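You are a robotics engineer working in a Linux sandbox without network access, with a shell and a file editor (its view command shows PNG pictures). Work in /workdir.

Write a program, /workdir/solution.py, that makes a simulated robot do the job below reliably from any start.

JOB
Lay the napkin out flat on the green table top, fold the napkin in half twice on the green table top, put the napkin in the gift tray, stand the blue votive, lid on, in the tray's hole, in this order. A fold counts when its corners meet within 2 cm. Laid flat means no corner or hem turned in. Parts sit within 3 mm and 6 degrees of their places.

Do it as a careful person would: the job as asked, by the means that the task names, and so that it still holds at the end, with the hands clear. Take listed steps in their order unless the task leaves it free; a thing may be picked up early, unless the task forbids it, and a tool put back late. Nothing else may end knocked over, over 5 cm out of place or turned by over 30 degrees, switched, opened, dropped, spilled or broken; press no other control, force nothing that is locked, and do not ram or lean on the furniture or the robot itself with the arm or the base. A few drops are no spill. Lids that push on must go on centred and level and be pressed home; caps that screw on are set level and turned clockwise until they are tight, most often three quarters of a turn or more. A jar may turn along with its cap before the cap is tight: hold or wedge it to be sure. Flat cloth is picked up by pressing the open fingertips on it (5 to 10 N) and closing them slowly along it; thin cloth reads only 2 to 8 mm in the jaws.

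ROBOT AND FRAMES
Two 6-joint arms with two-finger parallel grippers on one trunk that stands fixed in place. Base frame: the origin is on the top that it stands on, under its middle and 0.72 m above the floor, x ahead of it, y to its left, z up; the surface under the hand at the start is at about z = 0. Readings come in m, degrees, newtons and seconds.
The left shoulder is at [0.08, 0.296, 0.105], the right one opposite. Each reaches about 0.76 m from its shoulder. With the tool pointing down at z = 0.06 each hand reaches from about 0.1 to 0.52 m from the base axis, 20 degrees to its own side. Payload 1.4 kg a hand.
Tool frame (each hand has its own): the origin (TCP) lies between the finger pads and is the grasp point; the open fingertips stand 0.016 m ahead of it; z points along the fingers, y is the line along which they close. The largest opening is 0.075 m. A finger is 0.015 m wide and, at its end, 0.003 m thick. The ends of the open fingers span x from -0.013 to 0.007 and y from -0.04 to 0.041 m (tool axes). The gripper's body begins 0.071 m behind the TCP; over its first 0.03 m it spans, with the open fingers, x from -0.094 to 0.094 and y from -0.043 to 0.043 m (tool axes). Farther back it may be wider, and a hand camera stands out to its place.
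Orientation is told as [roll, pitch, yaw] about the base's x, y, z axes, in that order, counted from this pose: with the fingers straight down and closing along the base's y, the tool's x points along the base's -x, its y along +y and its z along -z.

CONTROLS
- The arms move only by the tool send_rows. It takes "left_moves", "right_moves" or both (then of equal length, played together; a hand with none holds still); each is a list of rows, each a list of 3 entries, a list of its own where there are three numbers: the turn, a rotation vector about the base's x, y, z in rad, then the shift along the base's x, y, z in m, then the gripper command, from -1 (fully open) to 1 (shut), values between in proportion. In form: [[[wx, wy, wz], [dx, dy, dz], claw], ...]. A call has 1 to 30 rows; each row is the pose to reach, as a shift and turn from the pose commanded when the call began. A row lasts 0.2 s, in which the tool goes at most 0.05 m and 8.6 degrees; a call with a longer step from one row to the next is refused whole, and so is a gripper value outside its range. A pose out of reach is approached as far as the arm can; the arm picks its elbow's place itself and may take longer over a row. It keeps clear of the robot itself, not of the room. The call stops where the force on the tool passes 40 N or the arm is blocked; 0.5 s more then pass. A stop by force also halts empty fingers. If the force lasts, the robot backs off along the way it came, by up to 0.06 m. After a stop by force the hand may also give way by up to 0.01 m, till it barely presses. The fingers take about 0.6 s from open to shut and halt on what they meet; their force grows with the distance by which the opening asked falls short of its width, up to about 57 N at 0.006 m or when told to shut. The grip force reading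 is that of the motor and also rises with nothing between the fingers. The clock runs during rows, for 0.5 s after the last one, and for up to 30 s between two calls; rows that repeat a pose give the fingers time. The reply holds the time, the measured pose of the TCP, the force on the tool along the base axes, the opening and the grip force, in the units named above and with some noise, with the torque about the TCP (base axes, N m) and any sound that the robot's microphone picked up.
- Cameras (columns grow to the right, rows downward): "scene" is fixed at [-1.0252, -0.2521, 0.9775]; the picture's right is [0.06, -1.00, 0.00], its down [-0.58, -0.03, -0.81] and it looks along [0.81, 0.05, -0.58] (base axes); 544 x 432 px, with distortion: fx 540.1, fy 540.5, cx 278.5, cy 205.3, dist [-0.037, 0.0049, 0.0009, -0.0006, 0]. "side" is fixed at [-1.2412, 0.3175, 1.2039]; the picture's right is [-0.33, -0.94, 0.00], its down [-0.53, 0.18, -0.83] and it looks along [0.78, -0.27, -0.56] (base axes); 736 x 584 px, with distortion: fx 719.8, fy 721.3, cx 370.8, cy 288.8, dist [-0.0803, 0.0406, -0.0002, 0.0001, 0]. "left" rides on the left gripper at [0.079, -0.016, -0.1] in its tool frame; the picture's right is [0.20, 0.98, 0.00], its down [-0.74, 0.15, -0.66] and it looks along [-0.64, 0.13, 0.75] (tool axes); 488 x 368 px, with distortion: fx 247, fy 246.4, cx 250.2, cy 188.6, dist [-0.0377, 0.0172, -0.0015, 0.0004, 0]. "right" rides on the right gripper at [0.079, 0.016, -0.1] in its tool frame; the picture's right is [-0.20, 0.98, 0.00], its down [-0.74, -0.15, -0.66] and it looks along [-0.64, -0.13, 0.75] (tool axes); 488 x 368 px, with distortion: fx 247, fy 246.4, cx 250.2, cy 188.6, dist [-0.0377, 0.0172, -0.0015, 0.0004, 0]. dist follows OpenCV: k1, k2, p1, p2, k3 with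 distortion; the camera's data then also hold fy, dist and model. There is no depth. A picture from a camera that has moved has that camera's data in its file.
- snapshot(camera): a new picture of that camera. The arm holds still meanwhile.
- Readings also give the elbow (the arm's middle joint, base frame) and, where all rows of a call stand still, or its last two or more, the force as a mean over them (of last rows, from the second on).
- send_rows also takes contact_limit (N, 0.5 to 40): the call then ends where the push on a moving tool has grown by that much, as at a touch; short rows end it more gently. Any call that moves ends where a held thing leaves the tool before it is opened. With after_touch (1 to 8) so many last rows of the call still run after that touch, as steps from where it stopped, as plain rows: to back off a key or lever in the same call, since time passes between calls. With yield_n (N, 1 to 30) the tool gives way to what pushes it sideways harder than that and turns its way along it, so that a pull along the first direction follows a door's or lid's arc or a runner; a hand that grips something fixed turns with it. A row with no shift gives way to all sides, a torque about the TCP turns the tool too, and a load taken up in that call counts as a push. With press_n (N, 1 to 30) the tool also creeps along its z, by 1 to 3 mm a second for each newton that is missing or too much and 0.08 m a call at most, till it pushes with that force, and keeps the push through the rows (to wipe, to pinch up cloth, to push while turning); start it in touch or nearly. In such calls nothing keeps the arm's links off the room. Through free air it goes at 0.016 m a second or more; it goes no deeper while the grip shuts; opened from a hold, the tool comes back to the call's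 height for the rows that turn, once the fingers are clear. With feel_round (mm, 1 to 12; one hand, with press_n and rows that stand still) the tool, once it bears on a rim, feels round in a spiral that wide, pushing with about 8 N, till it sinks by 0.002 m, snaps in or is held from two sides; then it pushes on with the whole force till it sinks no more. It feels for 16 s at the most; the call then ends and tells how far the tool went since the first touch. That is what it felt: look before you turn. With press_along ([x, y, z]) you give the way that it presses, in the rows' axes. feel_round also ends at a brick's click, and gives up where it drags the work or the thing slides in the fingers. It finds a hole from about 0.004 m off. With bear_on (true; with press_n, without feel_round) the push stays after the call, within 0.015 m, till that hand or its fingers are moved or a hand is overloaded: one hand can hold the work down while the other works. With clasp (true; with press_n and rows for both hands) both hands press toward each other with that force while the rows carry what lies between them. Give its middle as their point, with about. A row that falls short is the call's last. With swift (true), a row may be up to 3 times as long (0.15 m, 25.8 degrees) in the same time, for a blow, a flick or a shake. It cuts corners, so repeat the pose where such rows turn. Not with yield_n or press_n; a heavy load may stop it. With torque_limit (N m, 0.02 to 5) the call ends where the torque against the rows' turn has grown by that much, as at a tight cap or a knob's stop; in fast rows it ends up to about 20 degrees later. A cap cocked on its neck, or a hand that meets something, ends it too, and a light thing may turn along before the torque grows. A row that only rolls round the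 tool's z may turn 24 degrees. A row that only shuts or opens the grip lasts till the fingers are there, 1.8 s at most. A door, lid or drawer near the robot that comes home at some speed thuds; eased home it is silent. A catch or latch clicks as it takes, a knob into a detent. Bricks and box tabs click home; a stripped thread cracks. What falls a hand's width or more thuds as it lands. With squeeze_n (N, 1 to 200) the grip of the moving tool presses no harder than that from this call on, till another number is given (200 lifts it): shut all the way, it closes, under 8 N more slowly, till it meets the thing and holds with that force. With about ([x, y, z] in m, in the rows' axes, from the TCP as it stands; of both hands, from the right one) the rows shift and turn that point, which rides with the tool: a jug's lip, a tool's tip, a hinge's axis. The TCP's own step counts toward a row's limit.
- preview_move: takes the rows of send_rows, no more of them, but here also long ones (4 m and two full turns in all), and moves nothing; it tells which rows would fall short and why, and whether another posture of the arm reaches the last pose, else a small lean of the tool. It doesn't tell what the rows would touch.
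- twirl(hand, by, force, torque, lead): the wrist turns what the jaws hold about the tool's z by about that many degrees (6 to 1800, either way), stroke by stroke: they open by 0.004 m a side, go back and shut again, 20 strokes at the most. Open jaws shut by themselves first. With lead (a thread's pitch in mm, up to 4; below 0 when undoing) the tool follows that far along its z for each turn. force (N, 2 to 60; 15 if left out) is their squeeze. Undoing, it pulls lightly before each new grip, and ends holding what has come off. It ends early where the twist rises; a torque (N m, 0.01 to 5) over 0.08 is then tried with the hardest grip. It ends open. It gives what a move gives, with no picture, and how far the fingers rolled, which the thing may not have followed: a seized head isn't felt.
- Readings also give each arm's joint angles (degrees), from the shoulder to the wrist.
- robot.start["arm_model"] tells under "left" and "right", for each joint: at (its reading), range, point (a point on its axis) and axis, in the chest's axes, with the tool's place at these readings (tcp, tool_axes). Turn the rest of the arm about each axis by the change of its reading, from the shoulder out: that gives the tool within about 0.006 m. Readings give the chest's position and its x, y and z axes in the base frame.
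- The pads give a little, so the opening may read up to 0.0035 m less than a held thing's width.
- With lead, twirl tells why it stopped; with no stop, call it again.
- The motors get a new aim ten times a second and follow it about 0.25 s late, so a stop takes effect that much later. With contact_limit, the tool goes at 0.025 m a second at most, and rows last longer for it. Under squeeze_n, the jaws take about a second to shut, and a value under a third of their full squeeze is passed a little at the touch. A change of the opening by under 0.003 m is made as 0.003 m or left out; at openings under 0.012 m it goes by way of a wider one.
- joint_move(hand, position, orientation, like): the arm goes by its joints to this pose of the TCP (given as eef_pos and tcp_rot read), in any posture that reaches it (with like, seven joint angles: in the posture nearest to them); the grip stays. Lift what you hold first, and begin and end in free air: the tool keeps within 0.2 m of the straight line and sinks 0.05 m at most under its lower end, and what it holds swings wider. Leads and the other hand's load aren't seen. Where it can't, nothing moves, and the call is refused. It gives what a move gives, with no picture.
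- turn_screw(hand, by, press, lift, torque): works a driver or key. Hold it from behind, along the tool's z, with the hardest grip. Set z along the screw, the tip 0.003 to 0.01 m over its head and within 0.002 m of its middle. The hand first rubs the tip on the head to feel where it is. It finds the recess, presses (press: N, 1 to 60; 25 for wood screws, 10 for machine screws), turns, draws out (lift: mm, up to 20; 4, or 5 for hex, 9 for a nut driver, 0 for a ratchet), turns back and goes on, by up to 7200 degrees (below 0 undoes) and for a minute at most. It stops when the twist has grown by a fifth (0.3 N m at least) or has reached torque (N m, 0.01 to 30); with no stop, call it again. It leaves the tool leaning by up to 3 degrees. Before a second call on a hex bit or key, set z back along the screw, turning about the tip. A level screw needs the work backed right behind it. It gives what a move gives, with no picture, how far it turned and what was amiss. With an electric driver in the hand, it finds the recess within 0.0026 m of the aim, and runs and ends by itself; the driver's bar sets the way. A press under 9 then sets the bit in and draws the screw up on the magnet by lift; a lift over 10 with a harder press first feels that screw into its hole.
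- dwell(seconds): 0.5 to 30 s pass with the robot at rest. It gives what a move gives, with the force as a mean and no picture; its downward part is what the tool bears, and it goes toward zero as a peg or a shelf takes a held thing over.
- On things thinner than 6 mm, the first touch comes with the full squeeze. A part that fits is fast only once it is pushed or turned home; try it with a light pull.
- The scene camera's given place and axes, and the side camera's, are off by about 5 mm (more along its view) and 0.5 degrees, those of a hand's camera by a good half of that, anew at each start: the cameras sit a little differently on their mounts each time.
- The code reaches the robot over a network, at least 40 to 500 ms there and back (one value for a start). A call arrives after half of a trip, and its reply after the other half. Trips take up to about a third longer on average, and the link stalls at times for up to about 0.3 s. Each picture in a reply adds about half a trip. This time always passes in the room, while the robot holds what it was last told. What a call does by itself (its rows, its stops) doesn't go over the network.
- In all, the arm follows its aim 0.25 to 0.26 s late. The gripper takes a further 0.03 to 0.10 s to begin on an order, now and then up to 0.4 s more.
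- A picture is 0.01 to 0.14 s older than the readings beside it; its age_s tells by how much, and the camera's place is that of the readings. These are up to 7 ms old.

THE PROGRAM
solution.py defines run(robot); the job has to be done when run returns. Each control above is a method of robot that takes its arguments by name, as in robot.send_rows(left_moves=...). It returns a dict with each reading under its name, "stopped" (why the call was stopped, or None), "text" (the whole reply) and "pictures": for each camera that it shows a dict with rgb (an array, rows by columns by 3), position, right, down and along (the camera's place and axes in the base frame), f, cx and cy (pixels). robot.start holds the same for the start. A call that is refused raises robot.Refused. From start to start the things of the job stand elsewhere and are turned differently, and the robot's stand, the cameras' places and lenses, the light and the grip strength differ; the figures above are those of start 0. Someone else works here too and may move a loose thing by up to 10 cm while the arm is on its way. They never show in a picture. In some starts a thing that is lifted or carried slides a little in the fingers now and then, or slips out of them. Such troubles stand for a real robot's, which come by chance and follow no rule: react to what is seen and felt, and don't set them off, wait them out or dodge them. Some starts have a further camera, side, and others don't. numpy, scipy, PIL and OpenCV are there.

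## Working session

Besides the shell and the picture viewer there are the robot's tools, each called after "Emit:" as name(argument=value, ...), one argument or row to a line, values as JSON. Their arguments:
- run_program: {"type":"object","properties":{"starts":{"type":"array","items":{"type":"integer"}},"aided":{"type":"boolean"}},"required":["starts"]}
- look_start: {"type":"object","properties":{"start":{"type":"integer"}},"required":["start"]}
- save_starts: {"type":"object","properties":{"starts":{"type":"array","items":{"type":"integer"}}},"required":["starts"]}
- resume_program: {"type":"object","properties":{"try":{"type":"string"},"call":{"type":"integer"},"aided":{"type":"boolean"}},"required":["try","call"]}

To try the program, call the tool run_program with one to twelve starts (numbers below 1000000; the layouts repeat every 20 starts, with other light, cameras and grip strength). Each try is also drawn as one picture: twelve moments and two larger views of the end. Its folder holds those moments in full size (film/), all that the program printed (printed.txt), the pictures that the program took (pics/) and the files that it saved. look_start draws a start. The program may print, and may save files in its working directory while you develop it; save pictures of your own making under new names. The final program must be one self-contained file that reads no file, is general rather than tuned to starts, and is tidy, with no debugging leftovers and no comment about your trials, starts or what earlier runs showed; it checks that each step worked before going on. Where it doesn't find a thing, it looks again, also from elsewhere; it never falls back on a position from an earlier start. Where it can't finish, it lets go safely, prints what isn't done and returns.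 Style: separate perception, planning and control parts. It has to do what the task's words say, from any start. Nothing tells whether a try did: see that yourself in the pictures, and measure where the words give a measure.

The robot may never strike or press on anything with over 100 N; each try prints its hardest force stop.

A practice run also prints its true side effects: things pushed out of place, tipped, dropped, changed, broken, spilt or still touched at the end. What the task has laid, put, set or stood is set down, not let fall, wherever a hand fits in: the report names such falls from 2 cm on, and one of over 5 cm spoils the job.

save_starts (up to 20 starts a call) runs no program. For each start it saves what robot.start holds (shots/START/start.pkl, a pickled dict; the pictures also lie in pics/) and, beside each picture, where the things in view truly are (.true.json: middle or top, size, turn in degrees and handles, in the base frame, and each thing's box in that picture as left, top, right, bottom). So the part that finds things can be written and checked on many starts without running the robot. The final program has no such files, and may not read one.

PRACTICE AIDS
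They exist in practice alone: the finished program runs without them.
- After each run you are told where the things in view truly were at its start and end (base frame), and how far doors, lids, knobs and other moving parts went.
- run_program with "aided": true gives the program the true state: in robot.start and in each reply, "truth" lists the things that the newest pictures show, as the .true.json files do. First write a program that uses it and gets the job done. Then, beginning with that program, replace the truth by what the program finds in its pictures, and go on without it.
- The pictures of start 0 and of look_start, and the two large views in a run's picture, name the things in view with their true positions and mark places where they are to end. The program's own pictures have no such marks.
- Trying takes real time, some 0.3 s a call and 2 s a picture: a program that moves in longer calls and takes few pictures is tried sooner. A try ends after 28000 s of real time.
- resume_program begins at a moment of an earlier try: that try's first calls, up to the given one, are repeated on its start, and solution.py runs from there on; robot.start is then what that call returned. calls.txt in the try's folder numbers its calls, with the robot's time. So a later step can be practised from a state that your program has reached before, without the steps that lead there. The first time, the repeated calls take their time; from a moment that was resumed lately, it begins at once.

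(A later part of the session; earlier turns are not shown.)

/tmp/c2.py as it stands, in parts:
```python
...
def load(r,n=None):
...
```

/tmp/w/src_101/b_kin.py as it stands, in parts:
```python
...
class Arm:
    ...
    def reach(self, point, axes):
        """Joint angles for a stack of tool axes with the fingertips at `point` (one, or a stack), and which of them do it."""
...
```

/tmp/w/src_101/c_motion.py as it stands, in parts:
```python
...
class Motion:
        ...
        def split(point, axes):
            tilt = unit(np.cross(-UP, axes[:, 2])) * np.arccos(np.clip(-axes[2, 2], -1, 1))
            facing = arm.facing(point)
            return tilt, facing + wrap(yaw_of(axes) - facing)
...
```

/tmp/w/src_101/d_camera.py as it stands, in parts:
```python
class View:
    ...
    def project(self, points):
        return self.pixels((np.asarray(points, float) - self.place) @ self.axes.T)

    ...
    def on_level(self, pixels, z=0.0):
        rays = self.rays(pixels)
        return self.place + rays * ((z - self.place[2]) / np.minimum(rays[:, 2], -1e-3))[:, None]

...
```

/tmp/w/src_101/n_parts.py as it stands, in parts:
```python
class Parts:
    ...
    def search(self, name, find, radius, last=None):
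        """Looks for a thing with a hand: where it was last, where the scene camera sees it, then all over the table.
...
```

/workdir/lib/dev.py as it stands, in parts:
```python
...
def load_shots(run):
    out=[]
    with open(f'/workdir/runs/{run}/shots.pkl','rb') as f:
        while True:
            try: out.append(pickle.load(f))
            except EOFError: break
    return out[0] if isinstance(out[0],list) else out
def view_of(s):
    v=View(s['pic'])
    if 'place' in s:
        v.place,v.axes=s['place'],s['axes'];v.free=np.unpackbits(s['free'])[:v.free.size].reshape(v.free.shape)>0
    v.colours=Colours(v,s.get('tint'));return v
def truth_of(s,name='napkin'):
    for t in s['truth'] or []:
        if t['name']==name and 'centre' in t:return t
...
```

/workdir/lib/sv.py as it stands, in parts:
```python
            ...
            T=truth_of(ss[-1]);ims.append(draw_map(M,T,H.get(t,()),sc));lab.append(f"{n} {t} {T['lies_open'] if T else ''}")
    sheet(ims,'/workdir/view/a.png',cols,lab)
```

```bash
cd /workdir; for r in runs/094_start*; do awk -v R=${r##*start} '/^SPREAD/{buf=R" "$0; next} /spread FAILED/{print buf" => X"; buf=""; next} /^SURVEY/{if(buf!="" && buf!~/through|go:|travel|EMPTY|moved|hover|!/)buf=""; next} /true|down [lr]|stretch|hang/{next} {if(buf!="")buf=buf" ||"$0}' $r/log.txt; done | sed 's/promise//; s/whole . //; s/  */ /g; s/askew[^|]*//; s/tilt [-0-9.]*//g; s/tip \[[^]]*\]//g' | cut -c1-560
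```

```text
172 SPREAD pC 2.24 trail 2 cost 0.42 [[75, 172], [53, -136]] || moved left || pinch l t876 #375 [79, 143] lean 16 yaw -10  0.0748  FAIL || pinch r t876 #375 [60, -107] lean 0 yaw 9  0.0725  FAIL => X
173 SPREAD CC 1.85 trail 2 cost 0.69 [[52, 146], [57, -136]] || EMPTY left  [45, 110, 6] 0.0 [2.1, 2.7, 10.8] || pinch l t236 #95 [63, 117] lean 16 yaw 0  0.0024  OK || pinch r t236 #95 [69, -110] lean 0 yaw 3  0.0075  OK || ! send_rows 238.0 stopped in row 3 (right hand): the held thing left the tool; the commanded pose is now the measured one [] || go: stopped in row 3 (right hand): the held thing left the tool; {'l': [82, 102, 95], 'r': [92, -101, 99]} || through failed 0.0024 0.0 [82, 102, 95] [92, -101, 99] => X
173 SPREAD CC 1.55 trail 2 cost 0.84 [[80, 136], [62, -167]] || pinch l t569 #223 [95, 106] lean 0 yaw -2  0.002  OK || pinch r t569 #223 [79, -141] lean 24 yaw 1  0.0075  OK || ! send_rows 570.6 stopped in row 3 (right hand): the held thing left the tool; the commanded pose is now the measured one [] || go: stopped in row 3 (right hand): the held thing left the tool; {'l': [108, 98, 80], 'r': [91, -129, 78]} || through failed 0.0017 0.0 [108, 98, 80] [91, -129, 78] => X
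173 SPREAD pC 0.55 trail 1 cost 3.51 [[18, 180], [48, -107]] || ! send_rows 634.6 ["left hand out of reach, approached as far as the arm can: row 2 (row 2: the arm would meet the robot's body; short by 0.007 m and 0.0 degrees)"] || go: fell short {'l': [36, 151, 44], 'r': [57, -77, 39]} || pinch l t635 #253 [39, 148] lean 16 yaw -39  0.0507  FAIL || pinch r t635 #253 [63, -79] lean 31 yaw -20  0.0507  FAIL => X
173 SPREAD CC 1.36 trail 2 cost 0.41 [[55, 123], [54, -160]] || pinch l t853 #343 [67, 96] lean 8 yaw 1  0.0017  OK || pinch r t853 #343 [64, -133] lean -8 yaw 5  0.0088  OK || ! send_rows 856.4 stopped in row 10 (right hand): the held thing left the tool; the commanded pose is now the measured one [] || go: stopped in row 10 (right hand): the held thing left the tool {'l': [207, 105, 304], 'r': [210, -103, 307]} || through failed 0.0017 0.0 [207, 105, 304] [210, -103, 307] => X
175 SPREAD CC 1.41 trail 2 cost 0.72 [[65, 143], [60, -116]] || moved right || pinch l t139 #55 [77, 121] lean 16 yaw 3  0.0733  FAIL || pinch r t139 #55 [70, -88] lean -8 yaw 3  0.0745  FAIL => X
175 SPREAD CC 0.44 trail 1 cost 0.47 [[35, 144], [55, -167]] || ! send_rows 476.9 ["right hand out of reach, approached as far as the arm can: row 1 (row 1: the arm would meet the robot's body; short by 0.004 m and 0.0 degrees)"] || go: fell short {'l': [48, 118, 51], 'r': [56, -142, 56]} || pinch l t477 #193 [50, 118] lean 0 yaw 4  0.0634  FAIL || pinch r t477 #193 [60, -142] lean 8 yaw 9  0.0628  FAIL => X
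175 SPREAD CC 2.24 trail 2 cost 0.47 [[57, 141], [64, -168]] || ! send_rows 790.5 ["right hand out of reach, approached as far as the arm can: row 1 (row 1: the arm would meet the robot's body; short by 0.005 m and 0.0 degrees)"] || go: fell short {'l': [69, 113, 53], 'r': [73, -144, 53]} || pinch l t790 #321 [76, 116] lean 0 yaw 2  0.0631  FAIL || pinch r t790 #321 [76, -142] lean 8 yaw 14  0.0616  FAIL => X
176 SPREAD CC 1.00 trail -1 cost 2.64 [[257, -169], [268, 147]] || pinch l t759 #297 [257, 120] lean -8 yaw -3  0.0026  OK || pinch r t759 #297 [249, -140] lean -8 yaw -3  0.0081  OK || ! send_rows 766.3 stopped in row 14 (right hand): the held thing left the tool; the commanded pose is now the measured one [] || go: stopped in row 14 (right hand): the held thing left the tool {'l': [69, 123, 307], 'r': [67, -123, 307]} || through failed 0.0018 0.0 [69, 123, 307] [67, -123, 307] => X
176 SPREAD pC 1.28 trail 2 cost 1.42 [[42, 170], [73, -129]] || ! send_rows 846.9 ["left hand out of reach, approached as far as the arm can: row 2 (row 2: the arm would meet the robot's body; short by 0.006 m and 0.0 degrees)"] || go: fell short {'l': [55, 143, 42], 'r': [82, -106, 32]} || pinch l t847 #330 [52, 142] lean 24 yaw -175  0.0502  FAIL || pinch r t847 #330 [83, -106] lean 0 yaw 5  0.0499  FAIL => X
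177 SPREAD CC 1.41 trail 1 cost 0.92 [[52, 129], [-14, -154]] || moved right || pinch l t100 #42 [59, 99] lean 8 yaw 3  0.0746  FAIL || pinch r t100 #42 [5, -130] lean 0 yaw 5  0.0745  FAIL => X
177 SPREAD CC 1.00 trail -1 cost 2.82 [[261, -173], [280, 135]] || pinch l t664 #268 [265, 108] lean -8 yaw -17  0.0041  OK || pinch r t664 #268 [253, -144] lean -8 yaw -2  0.0078  OK || ! send_rows 670.9 stopped in row 11 (left hand): the held thing left the tool; the commanded pose is now the measured one [] || go: stopped in row 11 (left hand): the held thing left the tool; {'l': [71, 120, 307], 'r': [81, -121, 306]} || through failed 0.0 0.002 [71, 120, 307] [81, -121, 306] => X
181 SPREAD pC 0.36 trail 1 cost 1.44 [[80, 181], [44, -107]] || ! send_rows 589.5 ["left hand out of reach, approached as far as the arm can: row 2 (row 2: the arm would meet the robot's body; short by 0.02 m and 0.0 degrees)"] || go: fell short {'l': [76, 150, 54], 'r': [73, -91, 36]} || pinch l t590 #259 [77, 144] lean 16 yaw -22  0.0499  FAIL || pinch r t590 #259 [68, -86] lean -8 yaw 5  0.0507  FAIL => X
181 SPREAD pC 1.66 trail 2 cost 1.23 [[58, 170], [40, -98]] || ! send_rows 706.8 ["left hand out of reach, approached as far as the arm can: row 2 (row 2: the arm would meet the robot's body; short by 0.011 m and 0.0 degrees)"] || go: fell short {'l': [72, 142, 45], 'r': [66, -76, 33]} || pinch l t707 #312 [74, 143] lean 16 yaw -18  0.0501  FAIL || pinch r t707 #312 [62, -77] lean -8 yaw 9  0.0499  FAIL => X
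181 SPREAD pC 1.35 trail 2 cost 1.30 [[47, 170], [37, -103]] || ! send_rows 745.8 ["left hand out of reach, approached as far as the arm can: row 2 (row 2: the arm would meet the robot's body; short by 0.014 m and 0.0 degrees)"] || go: fell short {'l': [59, 143, 50], 'r': [64, -77, 32]} || pinch l t746 #335 [62, 143] lean 16 yaw -18  0.0502  FAIL || pinch r t746 #335 [62, -76] lean -8 yaw 5  0.0502  FAIL => X
182 SPREAD CC 1.63 trail 1 cost 1.60 [[53, 135], [52, -172]] || ! send_rows 653.8 ["right hand out of reach, approached as far as the arm can: row 1 (row 1: the arm would meet the robot's body; short by 0.005 m and 0.0 degrees)"] || go: fell short {'l': [64, 107, 49], 'r': [64, -145, 54]} || pinch l t654 #280 [68, 105] lean 0 yaw -2  0.0628  FAIL || pinch r t654 #280 [65, -147] lean 31 yaw 11  0.063  FAIL => X
184 SPREAD CC 2.24 trail 2 cost 0.40 [[43, 136], [63, -167]] || EMPTY right  [58, -132, 6] 0.0 [0.5, -1.6, 7.6] || pinch l t91 #46 [59, 116] lean -8 yaw 1  0.0018  OK || pinch r t91 #46 [68, -138] lean 8 yaw 11  0.0086  OK => X
184 SPREAD CC 1.32 trail 2 cost 0.65 [[76, 129], [78, -173]] || ! send_rows 323.8 ["right hand out of reach, approached as far as the arm can: row 2 (row 2: the arm would meet the robot's body; short by 0.003 m and 0.0 degrees)"] || go: fell short {'l': [97, 106, 36], 'r': [75, -150, 41]} || pinch l t324 #152 [92, 108] lean -8 yaw 3  0.0502  FAIL || pinch r t324 #152 [77, -148] lean 16 yaw 15  0.0507  FAIL => X
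```

```bash
cd /workdir; cat /tmp/w/driver94.py; python3 /tmp/w/folds.py '094*' | cut -c1-220
```

```text
import sys; sys.path.insert(0,'/workdir/lib')
from x import *
import traceback
LIMIT=880
def run(robot):
    J=setup(robot);J.diagnose=False;m=J.motion;e=J.eyes;H=J.hands;J.rounds_left=99
    def late(*a,**k):
        if m.reply['clock']>LIMIT:raise Unfinished('time')
    wrapm(J,'spread_out',None,late);fails=[0]
    def stuck(r,*a,**k):
        fails[0]=fails[0]+1 if r else 0
        if fails[0]>4:raise Unfinished('stuck')
    wrapm(m,'travel',stuck)
    turn_=[int(1000*robot.start['right_eef_pos'][0])%2]
    def press(ps,*a,**k):
        H.PINCH_PRESS=7.5
        if list(ps)==['right'] and ps['right'].opening>.051:
            turn_[0]^=1;H.PINCH_PRESS=(7.5,12)[turn_[0]];log('   PRESS',H.PINCH_PRESS)
    wrapm(H,'pinch',None,press)
    def true():return np.array(J.K['kin']['own_corners'])
    def meet(M,folds,stripes):
        neat=M.lies_neat(folds);Q=true();box=M.quadrangle()
        if M.area<(.62,.34)[folds-1]*SIDE**2:
            e.tag=f'cc{folds}';e.look({h:disc_points(box[i],.045) for h,i in ((L,2),(Rr,1))[:3-folds]},lowest=.06,sharp=1300);e.tag='close'
        if folds==1:
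            Q=Q[np.argsort(Q[:,1])];d=np.abs(Q[::2]-Q[1::2]);bad=np.hypot(d[:,0],d[:,1]+.008).max()
            log('MEET 1',neat,mm(d[:,:2]),mm(bad),'AB'[int(abs(stripes[0])>.5)],mm(stripes));return neat and bad<.021
        log('MEET 2',neat,spread_of(Q),'AB'[int(abs(stripes[0])>.5)],mm(stripes));return spread_of(Q)<=25
    J.corners_meet=meet
    pit=J.put_in_tray
    def deliver(M):
        r=pit(M)
        if r:
            end,way=Delivery._end(J.tray);e.tag='cc3';e.look({Rr:disc_points(J.tray.at(BED_MIDDLE)[:2]-.09*way,.045)},lowest=.07,sharp=1300);e.tag='close'
            log('TRAY',mm(J.tray.place),mm(way),mm(J.K['ray']['centre']) if 'ray' in J.K else None);late()
        return False
    J.put_in_tray=deliver
    wrapm(J,'take_back',lambda *a:log('TAKEN BACK',J.clock()))
    for attempt in range(4):
        try:
            M=J.survey_anew()
            while True:M=J.fold_into_tray(J.lay_out(M))
        except Unfinished as x: log('UNFINISHED',x);break
        except Exception: log(traceback.format_exc());J.clear_hands()
    log('END',J.steps_done,J.clock())

093:160 flat r/far/l/near 298 308 308 306 z10 | strip T-B r ( 13,  6) l (  0,  4) z12 | fold2 S ( -9,  8) ( -2, -1) (  7, -4) (  4, -3) 21 [3, 3]
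093:163 flat r/far/l/near 302 300 310 311 z4 | strip T-B r (-10,  7) l (  3,  1) z6 | fold2 S (  5,  6) ( -1, -7) (  0,  0) ( -3,  1) 15 [2, 2]
093:165 flat r/far/l/near 306 296 305 311 z8 | strip T-B r ( -7, -4) l (-11,-16) z8 | fold2 S ( -4,  0) (  0, -4) ( -1, -9) (  6, 13) 24 [2, 2]
093:166 flat r/far/l/near 310 307 305 309 z8 | strip T-B r ( -5,  7) l ( -2,  5) z11 | fold2 - (  2,  8) ( 15,-23) ( -8,  6) ( -9,  9) 40 [2, 2]
093:167 flat r/far/l/near 303 309 309 306 z6 | strip T-B r (  8,  2) l ( -3, -2) z10 | fold2 - (-12,  0) ( -4, -1) (  2,  1) ( 15,  0) 28 [10, 2]
093:169 flat r/far/l/near 296 292 306 309 z17 | strip T-B r ( 37,-13) l (-11,-14) z26 | fold2 S ( -4,  0) ( 13,-10) ( -3, -9) ( -4, 20) 35 [8, 2]
093:170 flat r/far/l/near 313 308 286 299 z10 | strip T-B r ( -1,  0) l ( -9, -1) z4 | fold2 S ( -3, 10) ( -1, -1) (  0, -7) (  5, -2) 18 [3, 8]
093:171 flat r/far/l/near 313 306 293 308 z17 | strip T-B r (  1, 12) l ( -2,  2) z23 | fold2 - ( 19,-140) ( 19,-128) (-19,134) (-19,134) 277 [3, 0]
094:174 flat r/far/l/near 307 302 310 311 z17 | strip T-B r ( -3,  2) l ( -2, -2) z14 | fold2 - (  6, -4) ( 12, -7) ( -3, -4) (-15, 15) 36 [2, 2]
094:174 flat r/far/l/near 302 304 313 309 z2 | strip T-B r (  3, -3) l (  1, -8) z5 | fold2 - (  0,  0) (  7, -2) ( -2, -6) ( -4,  7) 15 [2, 2]
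094:175 flat r/far/l/near 304 297 303 300 z9 | strip T-B r ( -2,-10) l ( -5,-10) z9 | fold2 - ( -5, -4) (  4, -6) (  4,-11) ( -4, 21) 33 [2, 2]
094:176 flat r/far/l/near 296 301 293 309 z9 | strip T-B r (296, -8) l (293,-16) z9 
094:176 flat r/far/l/near 296 301 293 309 z9 | strip T-B r (296, -8) l (293,-16) z9 
094:176 flat r/far/l/near 296 301 293 309 z9 | strip T-B r ( 11,-10) l (-12,-16) z7 
094:177 flat r/far/l/near 309 310 298 307 z6 | strip T-B r ( -6,-12) l (  1,-14) z5 
094:178 flat r/far/l/near 303 312 315 308 z13 | strip T-B r (  1, -7) l ( -3, -3) z8 | fold2 S ( -8,  0) ( 10,-13) (  3, -2) ( -4, 15) 32 [3, 2]
094:180 flat r/far/l/near 315 296 308 306 z8 | strip T-B r (  1, 18) l ( -1,  5) z8 
094:180 flat r/far/l/near 294 310 299 307 z1 | strip T-B r (294, 18) l (299, 21) z1 
094:180 flat r/far/l/near 294 310 299 307 z1 | strip T-B r (  2,  8) l (  1,  5) z5 | fold2 - ( -4,  7) (  1, -7) (  7, -5) ( -3,  4) 17 [7, 2]
094:180 flat r/far/l/near 299 304 303 307 z15 | strip T-B r ( -5, -5) l (-11,-13) z16 
094:181 flat r/far/l/near 314 310 306 310 z5 | strip T-B r ( -1, -2) l ( -5,  0) z6 | fold2 S (  5, -1) (  2, -4) ( -2, -2) ( -5,  9) 16 [3, 4]
094:181 flat r/far/l/near 300 299 301 269 z17 | strip T-B r ( -1,  7) l ( -7, -8) z21 | fold2 - (  3,  7) ( -3, -2) ( -2, -7) (  2,  2) 14 [3, 2]
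094:182 flat r/far/l/near 314 309 300 308 z4 | strip T-B r ( -1, -4) l (  2, -2) z7 | fold2 - (  3, -5) (  7, -7) (  2, -4) (-14, 18) 34 [2, 2]
094:182 flat r/far/l/near 311 292 294 310 z8 | strip T-B r ( -8, -2) l ( 21,-14) z12 
094:182 flat r/far/l/near 302 306 303 304 z15 | strip T-B r ( -5, -3) l ( 28, -5) z16 
094:183 flat r/far/l/near 298 296 308 310 z12 | strip T-B r (-13, 13) l ( -2,  1) z13 
094:184 flat r/far/l/near 312 300 288 289 z19 | strip T-B r ( -2,-10) l ( -8,-11) z15 | fold2 S (  0, -1) (  6, -5) ( -5, -2) (  0,  9) 16 [3, 2]
```

```bash
cd /workdir; cat > /tmp/w/pin.py <<'E'
import re,glob,numpy as np
rows=[]
for f in sorted(glob.glob('/workdir/runs/09[34]_start*/log.txt')):
    L=open(f).read().split('\n');st=f.split('/')[-2]
    for i,l in enumerate(L):
        if l.startswith('SPREAD'):
            j=i+1
            while j<len(L) and not L[j].startswith('SURVEY'):j+=1
            blk='\n'.join(L[i:j]);area=re.search(r'area ([\d.]+)',L[j]) if j<len(L) else None
            prev=[x for x in L[max(0,i-4):i] if x.startswith('MEET')]
            for m in re.finditer(r'pinch (\w) t\d+ #\d+ \[(-?\d+), (-?\d+)\] lean (-?\d+) yaw (-?\d+) tip \[.*?\] ([\d.]+)',blk):
                h=m[1];x,y,lean,yaw=map(int,m.groups()[1:5]);o=float(m[6]);H={'l':'left','r':'right'}[h]
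                rows.append((st,l[:9],h,x,y,lean,yaw,o,np.hypot(x-60,abs(y)-300),bool(re.search(H+r" hand out of reach.*body",blk)),bool(re.search(H+r' hand\): the held thing left',blk)),area and float(area[1]),bool(prev),'FAILED' in blk))
print('near foot');
for r in sorted(rows,key=lambda r:r[8]):
    if r[8]<172:print(r[2],r[3],r[4],'lean',r[5],'yaw',r[6],round(r[8]),'BODY' if r[9] else '',end=' | ')
print()
for lo,hi in((.0004,.0022),(.0022,.003),(.003,.0045),(.0045,.007),(.007,.02)):
    s=[r for r in rows if lo<=r[7]<hi];print(lo,hi,len(s),'slips',sum(r[10] for r in s),'failed',sum(r[13] for r in s))
print([(r[0][-3:],r[2],r[7],r[11],r[13]) for r in rows if r[12]])
E
python3 /tmp/w/pin.py; grep -n "OFF_FOOT\|def off_foot" -A6 src/b_kin.py | head -50
```

```text
near foot
l 68 -167 lean -31 yaw -109 133  | l 90 -169 lean -31 yaw -80 134  | l 87 -159 lean -31 yaw -92 144 BODY | r 108 162 lean -38 yaw 82 146  | r 92 154 lean -38 yaw 98 149  | l 77 -151 lean -38 yaw -99 150  | r 77 -149 lean 16 yaw 16 152  | r 91 151 lean -31 yaw 94 152  | r 77 -148 lean 16 yaw 15 153 BODY | r 65 -147 lean 31 yaw 11 153 BODY | r 68 -147 lean 16 yaw 20 153  | l 39 148 lean 16 yaw -39 153 BODY | r 4 156 lean -16 yaw 128 155  | l 109 153 lean 16 yaw -5 155  | r 100 -150 lean 24 yaw 10 155  | l 87 -147 lean -24 yaw -99 155  | l 77 144 lean 16 yaw -22 157 BODY | l 62 143 lean 16 yaw -23 157  | l 62 143 lean 16 yaw -18 157 BODY | r 65 -143 lean 24 yaw 13 157  | r 66 -143 lean 16 yaw 1 157  | l 80 144 lean 24 yaw -10 157  | r 81 -144 lean 16 yaw 3 157  | l 74 143 lean 16 yaw -18 158 BODY | l 75 143 lean 24 yaw -10 158  | l 36 144 lean -16 yaw 15 158  | r 151 -171 lean 8 yaw 9 158  | r 115 -152 lean 16 yaw 4 158  | l 99 147 lean 16 yaw -17 158  | r 77 -143 lean 8 yaw 1 158  | r 60 -142 lean 8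 yaw 9 158 BODY | l 79 143 lean 16 yaw -10 158  | l 96 146 lean 16 yaw -7 158  | r 67 -142 lean 16 yaw 17 158  | l 52 142 lean 24 yaw -175 158 BODY | r 104 -148 lean 16 yaw 5 158  | r 141 -164 lean 8 yaw 92 158  | r 71 -142 lean 16 yaw 19 158  | l 119 153 lean 16 yaw -3 158  | l 88 144 lean 24 yaw -14 158  | l 105 148 lean 16 yaw -21 159  | l 131 158 lean 16 yaw -18 159  | r 76 -142 lean 8 yaw 4 159  | r 76 -142 lean 8 yaw 14 159 BODY | l 118 152 lean 8 yaw -21 159  | r 91 -144 lean 16 yaw 3 159  | r 116 -151 lean 8 yaw 16 159  | l 129 156 lean 8 yaw -3 160  | r 86 142 lean -38 yaw 94 160  | r 79 -141 lean 24 yaw 1 160  | l 104 146 lean 8 yaw -12 160  | r 73 -140 lean 8 yaw 2 161  | r 83 -141 lean 8 yaw 15 161  | l 84 141 lean 8 yaw -47 161  | l 78 140 lean 16 yaw -17 161  | l 119 150 lean 8 yaw -1 161  | r 92 -142 lean 16 yaw -5 161  | l 76 139 lean 16 yaw -11 162  | r 119 -149 lean -8 yaw 170 162  | r 68 -138 lean 8 yaw 11 162  | l 87 140 lean 8 yaw -1 162  | l 82 139 lean 8 yaw 7 162  | r 94 -141 lean 8 yaw 95 163  | l 78 -138 lean -24 yaw -102 163  | l 67 -137 lean -31 yaw -93 163  | l 80 138 lean 16 yaw -3 163  | l 104 142 lean 0 yaw 2 164  | r 64 -136 lean 8 yaw -7 164  | r 92 -139 lean -16 yaw -5 164  | l 80 137 lean 8 yaw 2 164  | r 82 -137 lean 8 yaw 16 164  | r 56 -135 lean -8 yaw 1 165  | l 68 135 lean 0 yaw 3 165  | l 38 -136 lean -24 yaw -121 165  | r 20 -139 lean 8 yaw -11 166  | r 59 -134 lean 0 yaw 0 166  | l 139 154 lean 8 yaw 0 166  | r 77 -134 lean 8 yaw 14 167  | r 91 136 lean -38 yaw 100 167  | r 59 -133 lean 0 yaw 6 167  | r 64 -133 lean -8 yaw 5 167  | r 83 -134 lean 0 yaw 5 168  | r 100 137 lean -31 yaw 95 168  | r 79 -133 lean 8 yaw 6 168  | l 46 132 lean -8 yaw -161 169  | l 90 -134 lean -24 yaw -91 169  | l 153 159 lean 0 yaw -15 169  | l 63 131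 lean -8 yaw -12 169  | r 64 -131 lean -8 yaw 7 169  | r 123 -143 lean 0 yaw -178 169  | r 80 -132 lean 0 yaw -25 169  | r 82 -132 lean 8 yaw -3 169  | r 107 137 lean -31 yaw 89 170  | r 96 -134 lean 0 yaw -36 170  | l 78 131 lean 8 yaw -2 170  | r 126 -143 lean 0 yaw 35 170  | l 89 132 lean 8 yaw -10 170  | l 89 132 lean 8 yaw -15 170  | r 89 -132 lean 8 yaw 6 170  | r 74 -130 lean 8 yaw 1 171  | l 86 -131 lean -24 yaw -111 171  | r 114 137 lean -24 yaw 74 172  | 
0.0004 0.0022 351 slips 0 failed 6
0.0022 0.003 76 slips 0 failed 3
0.003 0.0045 22 slips 1 failed 1
0.0045 0.007 16 slips 1 failed 1
0.007 0.02 32 slips 6 failed 8
[('176', 'l', 0.0026, 0.41, True), ('176', 'r', 0.0081, 0.41, True), ('177', 'l', 0.0041, 0.38, True), ('177', 'r', 0.0078, 0.38, True), ('180', 'l', 0.0016, 0.96, False), ('180', 'r', 0.008, 0.96, False), ('180', 'l', 0.0022, 0.48, False), ('180', 'r', 0.0026, 0.48, False), ('182', 'l', 0.0018, 0.99, False), ('182', 'r', 0.0016, 0.99, False), ('182', 'l', 0.0012, 0.51, False), ('182', 'r', 0.0016, 0.51, False), ('183', 'l', 0.0016, 0.51, False), ('183', 'r', 0.0018, 0.51, False)]
92:    OWN_MARGIN, NEIGHBOUR_MARGIN, OFF_FOOT = 0.016, 0.012, 0.158
93-
94-    def __init__(self, model, chest):
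95-        self.chain = Chain(model, chest)
96-        self.offset, self.base = np.zeros(6), np.zeros(3)
97-        self.room = None
98-
--
120:    def off_foot(self, point):
121-        """The nearest point at that height that is not too close to the arm's own foot."""
122:        outreach = max(np.linalg.norm(point[:2] - self.chain.foot), self.OFF_FOOT)
123-        return at_height(self.chain.foot + outreach * heading(self.facing(point)), point[2])
124-
125-    def easy_axes(self, point, yaw):
126-        """Tool axes at that yaw, leant away from the foot as far as the wrist needs at that place."""
127-        outward, outreach = heading(self.facing(point)), np.linalg.norm(point[:2] - self.chain.foot)
128-        lean = outward * np.clip(2.6 * (point[2] - 0.14) + 2.4 * max(outreach - 0.36, 0.0), 0.0, 1.3)
```

```bash
cd /workdir; for s in 180 182 183; do grep -A9 '^MEET 1' runs/094_start$s/log.txt | grep -B1 -A8 'trail -1' | grep -v "down [lr]\|stretch" | cut -c1-170; done; grep -B2 '^MEET 1' runs/094_start18[023]/log.txt | grep true | cut -c1-170
```

```text
MEET 1 True [[1, 18], [1, 5]] 26 B [-998, -62]
SPREAD CC promise 1.00 whole 1 trail -1 cost 3.13 [[284, -152], [284, 150]] askew [0, 0]
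   pinch l t146 #60 [275, 122] lean -16 yaw -1 tip [282, 114, 3] 0.0016 tilt 0.1 OK
   pinch r t146 #60 [275, -124] lean -16 yaw -1 tip [284, -116, 4] 0.008 tilt -0.5 OK
SURVEY s4 t174 #70 views 3 area 0.96 [292, 314, 296, 306] 0.93 0.89O1:2 0.79W1:0 0.73O0:1 0.59O0:3
    true [[345, 175, 1], [46, 154, 1], [64, -153, 1], [358, -135, 1]] [300, 308, 295, 310] 432
DONE 1 t174 #70 0.93 gaps [300, 295] spread 432 [[345, 175, 1], [46, 154, 1], [64, -153, 1], [358, -135, 1]]
--
MEET 1 True [[5, 5], [11, 13]] 24 B [999, -42]
SPREAD CC promise 1.00 whole 1 trail -1 cost 3.13 [[276, -171], [282, 134]] askew [0, 0]
   pinch l t836 #335 [272, 106] lean -16 yaw -1 tip [282, 94, 3] 0.0022 tilt -0.7 OK
   pinch r t836 #335 [267, -142] lean -16 yaw -1 tip [278, -129, 4] 0.0026 tilt 0.9 OK
SURVEY s20 t862 #345 views 3 area 0.48 [143, 320, 146, 313] 0.48 0.89W0:- 0.71W1:- 0.63O0:1 0.51W1:- 0.42O0:3
    true [[347, 171, 4], [337, 168, 7], [344, -144, 1], [342, -143, 1]] [11, 312, 2, 314] 315
SPREAD CC promise 1.66 whole 1 trail 1 cost 0.24 [[194, 174], [194, -142]] askew [0, 0]
MEET 1 True [[8, 2], [21, 14]] 30 A [-76, 997]
SPREAD CC promise 1.00 whole 1 trail -1 cost 2.88 [[265, -161], [284, 141]] askew [0, 0]
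   pinch l t620 #266 [279, 117] lean -16 yaw -1 tip [287, 107, 3] 0.0018 tilt -0.5 OK
   pinch r t620 #266 [256, -133] lean -8 yaw -1 tip [261, -123, 3] 0.0016 tilt 0.1 OK
SURVEY s17 t646 #276 views 3 area 0.99 [299, 315, 299, 313] 0.94 0.94O1:2 0.87O0:1 0.76W0:3 0.02O1:0
    true [[360, 137, 6], [57, 132, 4], [52, -172, 1], [354, -169, 15]] [303, 304, 302, 306] 436
SPREAD CC promise 1.63 whole 1 trail 1 cost 1.60 [[53, 135], [52, -172]] askew [0, 15]
--
MEET 1 True [[5, 3], [28, 5]] 31 B [-1000, 1]
SPREAD CC promise 1.00 whole 1 trail -1 cost 3.12 [[285, -150], [286, 157]] askew [0, 0]
   pinch l t715 #312 [278, 129] lean -16 yaw 0 tip [289, 117, 3] 0.0012 tilt -0.9 OK
   pinch r t715 #312 [281, -129] lean -16 yaw 0 tip [292, -116, 4] 0.0016 tilt 0.9 OK
SURVEY s20 t739 #322 views 3 area 0.51 [188, 308, 178, 273] 0.5 0.98O1:- 0.71O1:0 0.03W0:3
    true [[330, 171, 5], [179, 4, 1], [327, -133, 1], [340, -135, 1]] [225, 202, 13, 306] 306
SPREAD pC promise 0.73 whole 0 trail 1 cost 0.65 [[215, 134], [199, -149]] askew [-15, 0]
MEET 1 True [[13, 13], [2, 1]] 25 A [-31, 1000]
SPREAD CC promise 1.00 whole 1 trail -1 cost 3.13 [[280, -158], [284, 153]] askew [0, 0]
   pinch l t269 #102 [280, 128] lean -16 yaw -1 tip [288, 116, 4] 0.0016 tilt -0.8 OK
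   pinch r t269 #102 [274, -131] lean -16 yaw -1 tip [283, -117, 3] 0.0018 tilt 1.8 OK
SURVEY s7 t297 #112 views 3 area 0.51 [154, 311, 156, 315] 0.49 0.90W0:- 0.88O1:- 0.30W1:0 0.19O0:2
    true [[343, -168, 4], [344, 137, 1], [341, 145, 1], [336, -150, 12]] [305, 9, 295, 21] 313
SPREAD CC promise 1.67 whole 1 trail 1 cost 0.27 [[190, 155], [191, -168]] askew [0, 0]
runs/094_start180/log.txt-    true [[285, 152, 1], [286, 147, 1], [280, -165, 4], [281, -147, 8]] [5, 312, 18, 299] 317
runs/094_start180/log.txt-    true [[282, 157, 1], [281, 152, 1], [283, -161, 3], [285, -153, 5]] [5, 313, 8, 310] 318
runs/094_start180/log.txt-    true [[284, 152, 1], [273, 139, 16], [270, -165, 1], [275, -160, 1]] [23, 304, 7, 312] 317
runs/094_start182/log.txt-    true [[279, 156, 1], [281, 154, 7], [284, -158, 3], [285, -154, 1]] [7, 312, 5, 310] 314
runs/094_start182/log.txt-    true [[289, 142, 1], [268, 156, 1], [282, -155, 2], [274, -157, 12]] [25, 311, 13, 300] 313
runs/094_start182/log.txt-    true [[283, 159, 3], [255, 164, 1], [285, -148, 4], [280, -151, 16]] [29, 313, 13, 310] 316
runs/094_start183/log.txt-    true [[280, -156, 5], [285, 156, 5], [283, 157, 10], [267, -143, 13]] [312, 5, 300, 20] 313
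```

```bash
cd /workdir; cat > /tmp/w/cc.py <<'E'
import sys; sys.path.insert(0,'/workdir/lib')
from dev import *
import os
out=[]
for d in sorted(glob.glob('/workdir/runs/094_start*')):
    run=os.path.basename(d);S=load_shots(run);tints,room,cal=pickle.load(open(d+'/calib.pkl','rb'))
    for i,s in enumerate(S):
        if s['tag'] in('cc1','cc2','cc3') and s['cam']!='scene' and truth_of(s):
            j=i
            while not(S[j]['tag'][0]=='s' and S[j]['tag'][1:].isdigit()):j-=1
            out.append(dict(run=run,shot=s,survey=[x for x in S if x['tag']==S[j]['tag'] and x['cam']!='scene'],room=room))
pickle.dump(out,open('/tmp/w/cc.pkl','wb'));print([(o['run'][-3:],o['shot']['tag'][2]) for o in out])
E
python3 /tmp/w/cc.py; cat src/h_eyes.py src/e_viewplan.py; sed -n 1,60p src/f_colour.py; cat /tmp/w/oc.py | head -40
```

```text
[('174', '1'), ('174', '1'), ('174', '2'), ('174', '1'), ('174', '1'), ('174', '2'), ('174', '3'), ('175', '1'), ('175', '1'), ('175', '2'), ('176', '1'), ('176', '1'), ('177', '1'), ('177', '1'), ('178', '1'), ('178', '1'), ('178', '2'), ('180', '1'), ('180', '1'), ('180', '1'), ('180', '1'), ('180', '2'), ('180', '3'), ('180', '1'), ('180', '1'), ('181', '1'), ('181', '1'), ('181', '2'), ('181', '3'), ('181', '1'), ('181', '1'), ('181', '2'), ('181', '3'), ('182', '1'), ('182', '1'), ('182', '2'), ('182', '1'), ('182', '1'), ('182', '1'), ('182', '1'), ('183', '1'), ('183', '1'), ('184', '1'), ('184', '1'), ('184', '2'), ('184', '3')]
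class Eyes:
    """Takes pictures and hands them on with true camera poses, colours and the robot masked out."""

    def __init__(self, motion, start):
        self.motion = motion
        self.tints = {}
        self.scene = self._prepare("scene", start["pictures"]["scene"])
        extent = table_extent(self.scene, self.scene.colours)
        self.room = Room(extent[1] - 0.02, [arm.chain.foot for arm in motion.arms.values()])
        self.cameras = {}
        for hand, arm in motion.arms.items():
            arm.room = self.room
            self.cameras[hand] = HandCamera(View(start["pictures"][hand]), *arm.chain.pose(motion.read_joints(hand)))
        self.calibration = Calibration(motion.arms, self.cameras, extent)
        for hand in HANDS:
            self._prepare(hand, start["pictures"][hand])

    def _prepare(self, camera, picture):
        view, motion = View(picture), self.motion
        if camera in HANDS:
            opening = float(motion.reading(camera, "opening"))
            view.free = self.cameras[camera].free_pixels(opening)
        view.colours = Colours(view, self.tints[camera]) if camera in self.tints else Colours(view, self.tints.get("scene"), 0.25)
        self.tints[camera] = view.colours.tint
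        if camera in HANDS:
            q = self.calibration.joints_of(camera, motion.read_joints(camera), view)
            self.calibration.add_picture(camera, q, opening, view, view.colours)
            if len(self.calibration.sightings) > 2:
                self.room.table_back = self.calibration.extent[1]
        for hand, arm in motion.arms.items():
            seen = arm.chain.ball_link < (3 if hand == camera else 6)
            view.cover_balls(arm.chain.state(motion.joints(hand), arm.base)[4][seen], arm.chain.ball_radius[seen])
        return view

    def picture(self, camera):
        return self._prepare(camera, self.motion.robot.snapshot(camera=camera)["pictures"][camera])

    def look(self, targets, **wishes):
        """Takes each hand to where it sees its targets well, and returns their views."""
        motion = self.motion
        postures = {h: motion.aimed_joints(h) for h in HANDS}
        for hand, points in targets.items():
            neighbour = motion.arms[OTHER[hand]].balls(postures[OTHER[hand]])
            postures[hand] = best_lookout(motion.arms[hand], self.cameras[hand], points, motion.joints(hand), neighbour, **wishes)
        motion.travel({h: postures[h] for h in targets}, FULL_OPENING)
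        return [self.picture(h) for h in targets]

    def open_table(self, points, eye):
        """Which points lie on the table, and are not hidden from `eye` by the mast or the arms' feet."""
        x, y = points[..., 0], points[..., 1]
        x0, x1, y0, y1 = self.calibration.extent
        free = (x > x0 + 0.005) & (x < x1 - 0.005) & (y > y0 + 0.005) & (y < y1 - 0.005)
        for arm in self.motion.arms.values():
            free &= (np.abs(x - arm.chain.foot[0]) > 0.039) | (np.abs(y - arm.chain.foot[1]) > 0.104)
        for z in (0.0, 0.02, 0.04):
            shadow = eye[:2] * z / (z - eye[2])
            free &= np.hypot(x - shadow[0], y - shadow[1]) > (Room.MAST_FOOT_RADIUS + 0.003) * eye[2] / (eye[2] - z)
        return free
def disc_points(centre, radius, z=0.0):
    ring = [np.asarray(centre[:2]) + r * heading(a) for r, n in ((radius, 12), (radius / 2, 6))
            for a in np.linspace(0, 2 * np.pi, n, endpoint=False)]
    return np.array([at_height(p, z) for p in ring + [centre]])


def best_lookout(arm, camera, targets, q_now, neighbour, lowest=0.10, sharp=900.0):
    """Joint angles from which the hand's camera sees most of `targets`, large and from above.
    `neighbour` holds the other arm's balls, which may also block the sight;
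    `sharp` is the resolution in pixels a metre beyond which nothing is gained."""
    chain, view = arm.chain, camera.model
    free = camera.free_pixels(FULL_OPENING, margin=9).astype(np.uint8)
    free[[0, -1]], free[:, [0, -1]] = 0, 0
    room = cv2.distanceTransform(free, cv2.DIST_L2, 3) - cv2.distanceTransform(1 - free, cv2.DIST_L2, 3)
    mount_place, mount_axes = camera.mount()

    def worth(q):
        position, axes = chain.pose(q)
        position = position + arm.base
        place = position + axes @ mount_place
        sight = targets - place[:, None]
        pixels = view.pixels(sight @ axes @ mount_axes.T)
        index = np.clip(np.rint(pixels).astype(int), 0, view.size - 1)
        inside = room[index[..., 1], index[..., 0]] - np.abs(pixels - index).sum(-1)
        distance = np.linalg.norm(sight, axis=2)
        steep = np.clip(-sight[..., 2] / distance, 0, 1)
        quality = np.minimum(view.lens[0, 0] * steep / distance / sharp, 1.0) ** 0.6 * steep
        reach = np.einsum("nbk,ntk->nbt", neighbour - place[:, None], sight / distance[..., None])
        aside = np.sum((neighbour - place[:, None]) ** 2, -1)[..., None] - reach ** 2
        blocked = np.any((aside < chain.ball_radius[:, None] ** 2) & (reach > 0) & (reach < distance[:, None]), axis=1)
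        value = np.mean(quality * ~blocked * np.clip(inside / 14, 0, 1) + 0.001 * np.minimum(inside, 0).clip(-200), 1)
        low = np.minimum((position + axes @ TIP)[:, 2] - 0.04 * np.abs(axes[:, 2, 1]), place[:, 2] - 0.03)
        tight = np.maximum.reduce([0.015 - arm.clearance(q, neighbour), lowest - low,
                                   0.1 * (axes[:, 2, 2] + 0.45), np.zeros(len(q))])
        return value - 20 * tight - 0.02 * np.abs(q - q_now).max(1)

    random = np.random.default_rng(0)
    low, high = arm.limits()
    low, high = low + 0.03, high - 0.03
    middle = arm.guess(targets.mean(0)) + np.radians([0, -10, -15, 0, 0, 0])
    pool = np.clip(middle + random.normal(size=(2500, 6)) * np.radians([30, 25, 25, 20, 25, 70]), low, high)
    for spread in (14, 9, 6, 4, 2.5, 1.5):
        best = pool[np.argsort(-np.concatenate([worth(part) for part in np.array_split(pool, 1 + len(pool) // 500)]))[:16]]
        scatter = random.normal(size=(480, 6)) * np.radians(spread) * [0.7, 0.7, 0.7, 1, 1, 2]
        pool = np.vstack([best, np.clip(np.repeat(best, 30, 0) + scatter, low, high)])
    return pool[np.argmax(worth(pool))]
class Colours:
    """A picture's colours, told by how they differ from the table's, which takes out the camera's cast."""

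    def __init__(self, view, tint=None, leeway=0.11):
        smooth = cv2.GaussianBlur(view.rgb.astype(np.float32), (0, 0), 0.9)
        log = np.log(smooth + 6.0)
        chroma = np.dstack([log[..., 0] - log[..., 1], log[..., 2] - log[..., 1]])
        self.light, self.brightest = smooth[..., 1], smooth.max(2)
        sample = chroma[view.free & (self.light > 45) & (self.brightest < 245)][::7]
        self.tint = self._table_tint(sample, tint, leeway)
        self.red, self.blue = np.moveaxis(chroma - self.tint, 2, 0)
        self.off_table = np.hypot(self.red, 0.6 * self.blue)
        self.orange = (self.red > 0.5) & (self.blue > -0.45 * self.red)
        self.table = (cv2.GaussianBlur(self.off_table, (0, 0), 0.8) < 0.085) & (self.light > 25)

    @staticmethod
    def _table_tint(sample, expected, leeway):
        """The greenest of the frequent colours, near the expected one where that is given."""
        counts, a, b = np.histogram2d(*sample.T, bins=60, range=[[-0.7, 0.2]] * 2)
        cells = np.dstack(np.meshgrid(a[:-1], b[:-1], indexing="ij")) + 0.0075
        counts = ndimage.gaussian_filter(counts, 1.2)
        peaks = (counts == ndimage.maximum_filter(counts, 5)) & (counts > max(0.06 * counts.max(), 8))
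        if expected is not None:
            peaks &= np.linalg.norm(cells - expected, axis=2) < leeway
            if not peaks.any():
                return expected
        tint = cells[peaks][np.argmin(cells[peaks] @ [1.0, 0.5])]
        for _ in range(3):
            tint = sample[np.linalg.norm(sample - tint, axis=1) < 0.05].mean(0)
        return tint.astype(np.float32)


def sample_at(image, pixels):
    return ndimage.map_coordinates(image, np.moveaxis(pixels, -1, 0)[::-1], order=1, mode="nearest")


def largest_part(mask):
    labels, count = ndimage.label(mask)
    return labels == 1 + np.argmax(np.bincount(labels.ravel(), minlength=2)[1:]) if count else mask


def half_way(profiles, steps):
    """Where each profile crosses the level half way between its two ends."""
    first, last = profiles[:, :3].mean(1, keepdims=True), profiles[:, -3:].mean(1, keepdims=True)
    share = np.clip(((profiles - first) / (last - first + 1e-9) - 0.5) * 2.5 + 0.5, 0, 1)
    return steps[-1] + (steps[1] - steps[0]) * (0.5 - share.sum(1))


def table_borders(view, colours):
    """Straight pieces of the table's outline, as pairs of rays in the camera's axes and a length
    in pixels. Seen from above, the table lies to the left of each."""
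    mask = cv2.morphologyEx(colours.table.astype(np.uint8), cv2.MORPH_OPEN, np.ones((5, 5), np.uint8))
    usable = ndimage.binary_erosion(view.free, iterations=5)
    steps, found = np.arange(-5, 5.1, 0.5), []
    for contour in cv2.findContours(mask, cv2.RETR_EXTERNAL, cv2.CHAIN_APPROX_NONE)[0]:
        if len(contour) < 120:
            continue
        pixels = contour[:, 0].astype(float)
        flat = (view.rays(pixels) @ view.axes.T)[:, :2] * view.lens[0, 0]
        vertices = cv2.approxPolyDP(flat.astype(np.float32), 3.0, True)[:, 0]
import sys;sys.path.insert(0,'/tmp/w')
from fv import *
class OpenCorner:
    """A corner of the folded napkin in which hems meet, as one picture shows it. `sides` lead from there along its edges.
    `top` is the corner of the top layer, told by its stripes; lower layers reach `beyond` that along each side."""

    STEPS = np.arange(-0.015, 0.095, 0.001)

    def __init__(self, seen, vertex, sides, stripe_way):
        order = slice(None, None, 1 if abs(sides[0] @ stripe_way) < 0.5 else -1)
        along, across = sides[order]
        red = seen.at(seen.red, vertex + self.STEPS[:, None, None] * along + self.STEPS[:, None] * across)
        cloth = red > 0.135
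        white = np.clip((0.85 * np.percentile(red[cloth], 70) - red) / 0.36, 0, 1) * cloth
        rim = np.array([self._rim(mask) for mask in (cloth, cloth.T)])
        top = self._top(white, rim, white_hem=across @ stripe_way > 0)
        self.top = vertex + (self.STEPS[0] + 0.001 * top) @ sides[order]
        self.beyond, self.sides = 0.001 * (top - rim)[order], sides

    @staticmethod
    def _rim(cloth):
        """The row in which the cloth begins, close to the corner."""
        side = np.median(np.argmax(cloth[30:45], axis=1)).astype(int)
        return np.percentile(np.argmax(cloth[:, side + 3:side + 22], axis=0), 25)

    @staticmethod
    def _top(white, rim, white_hem):
        """Row and column of the top layer's corner. Its first stripes are found, and then followed to their ends."""
        rows, band = np.arange(len(white)), np.arange(-9, 10)
        shape = np.where(np.abs(band) < 5, 1 / 9, -1 / 10)
        middles = np.array([5, 44]) if white_hem else np.array([34])

        def contrast(column, slope):
            columns = column + slope * (rows[:, None, None] - rim[0]) + middles[:, None] + band
            values = ndimage.map_coordinates(white, np.broadcast_arrays(rows[:, None, None], columns), order=1, mode="nearest")
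            return (values @ shape).mean(1)

        inner = (rows > rim[0] + 14) & (rows < rim[0] + 48)
        column, slope = max(itertools.product(rim[1] + np.arange(-4, 27), np.linspace(-0.12, 0.12, 9)), key=lambda line: contrast(*line)[inner].mean())
        run = contrast(column, slope)
```

```bash
cd /workdir; cat > /tmp/w/ccv.py <<'E'
import sys; sys.path.insert(0,'/workdir/lib')
from dev import *
D=pickle.load(open('/tmp/w/cc.pkl','rb'));out=[]
for o in D:
    s=o['shot']
    if s['tag'][2] not in sys.argv[1]:continue
    v=view_of(s);Q=np.array(truth_of(s)['own_corners'])
    if s['tag']=='cc1':Q=Q[np.argsort(-SIGN[s['cam']]*Q[:,1])[:2]]
    c=Q[:,:2].mean(0);r=.05;n=300;g=(np.arange(n)/n-.5)*2*r
    P=np.dstack([c[0]-g[:,None]+0*g,c[1]-g[None]+0*g[:,None],np.full((n,n),Q[:,2].mean())])
    im=cv2.remap(s['pic']['rgb'],v.project(P).astype(np.float32),None,cv2.INTER_CUBIC)
    for i,p in enumerate(Q):
        q=v.on_level(v.project(p[None]),Q[:,2].mean())[0];u=(int((c[1]-q[1])/2/r*n+n/2),int((c[0]-q[0])/2/r*n+n/2));cv2.circle(im,u,3,(0,0,255),1);cv2.putText(im,str(round(p[2]*1000)),(u[0]+4,u[1]-3),0,.35,(0,0,120),1)
    cv2.putText(im,f"{o['run'][-3:]} {s['tag']} {round(1000*cdist(Q[:,:2],Q[:,:2]).max())}",(4,n-6),0,.5,(255,255,0),2);out.append(im)
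c=int(sys.argv[2])
while len(out)%c:out.append(out[0]*0)
cv2.imwrite('/workdir/view/a.png',np.vstack([np.hstack(out[i:i+c]) for i in range(0,len(out),c)])[...,::-1])
E
python3 /tmp/w/ccv.py 23 5
```

```text
(no output)
```

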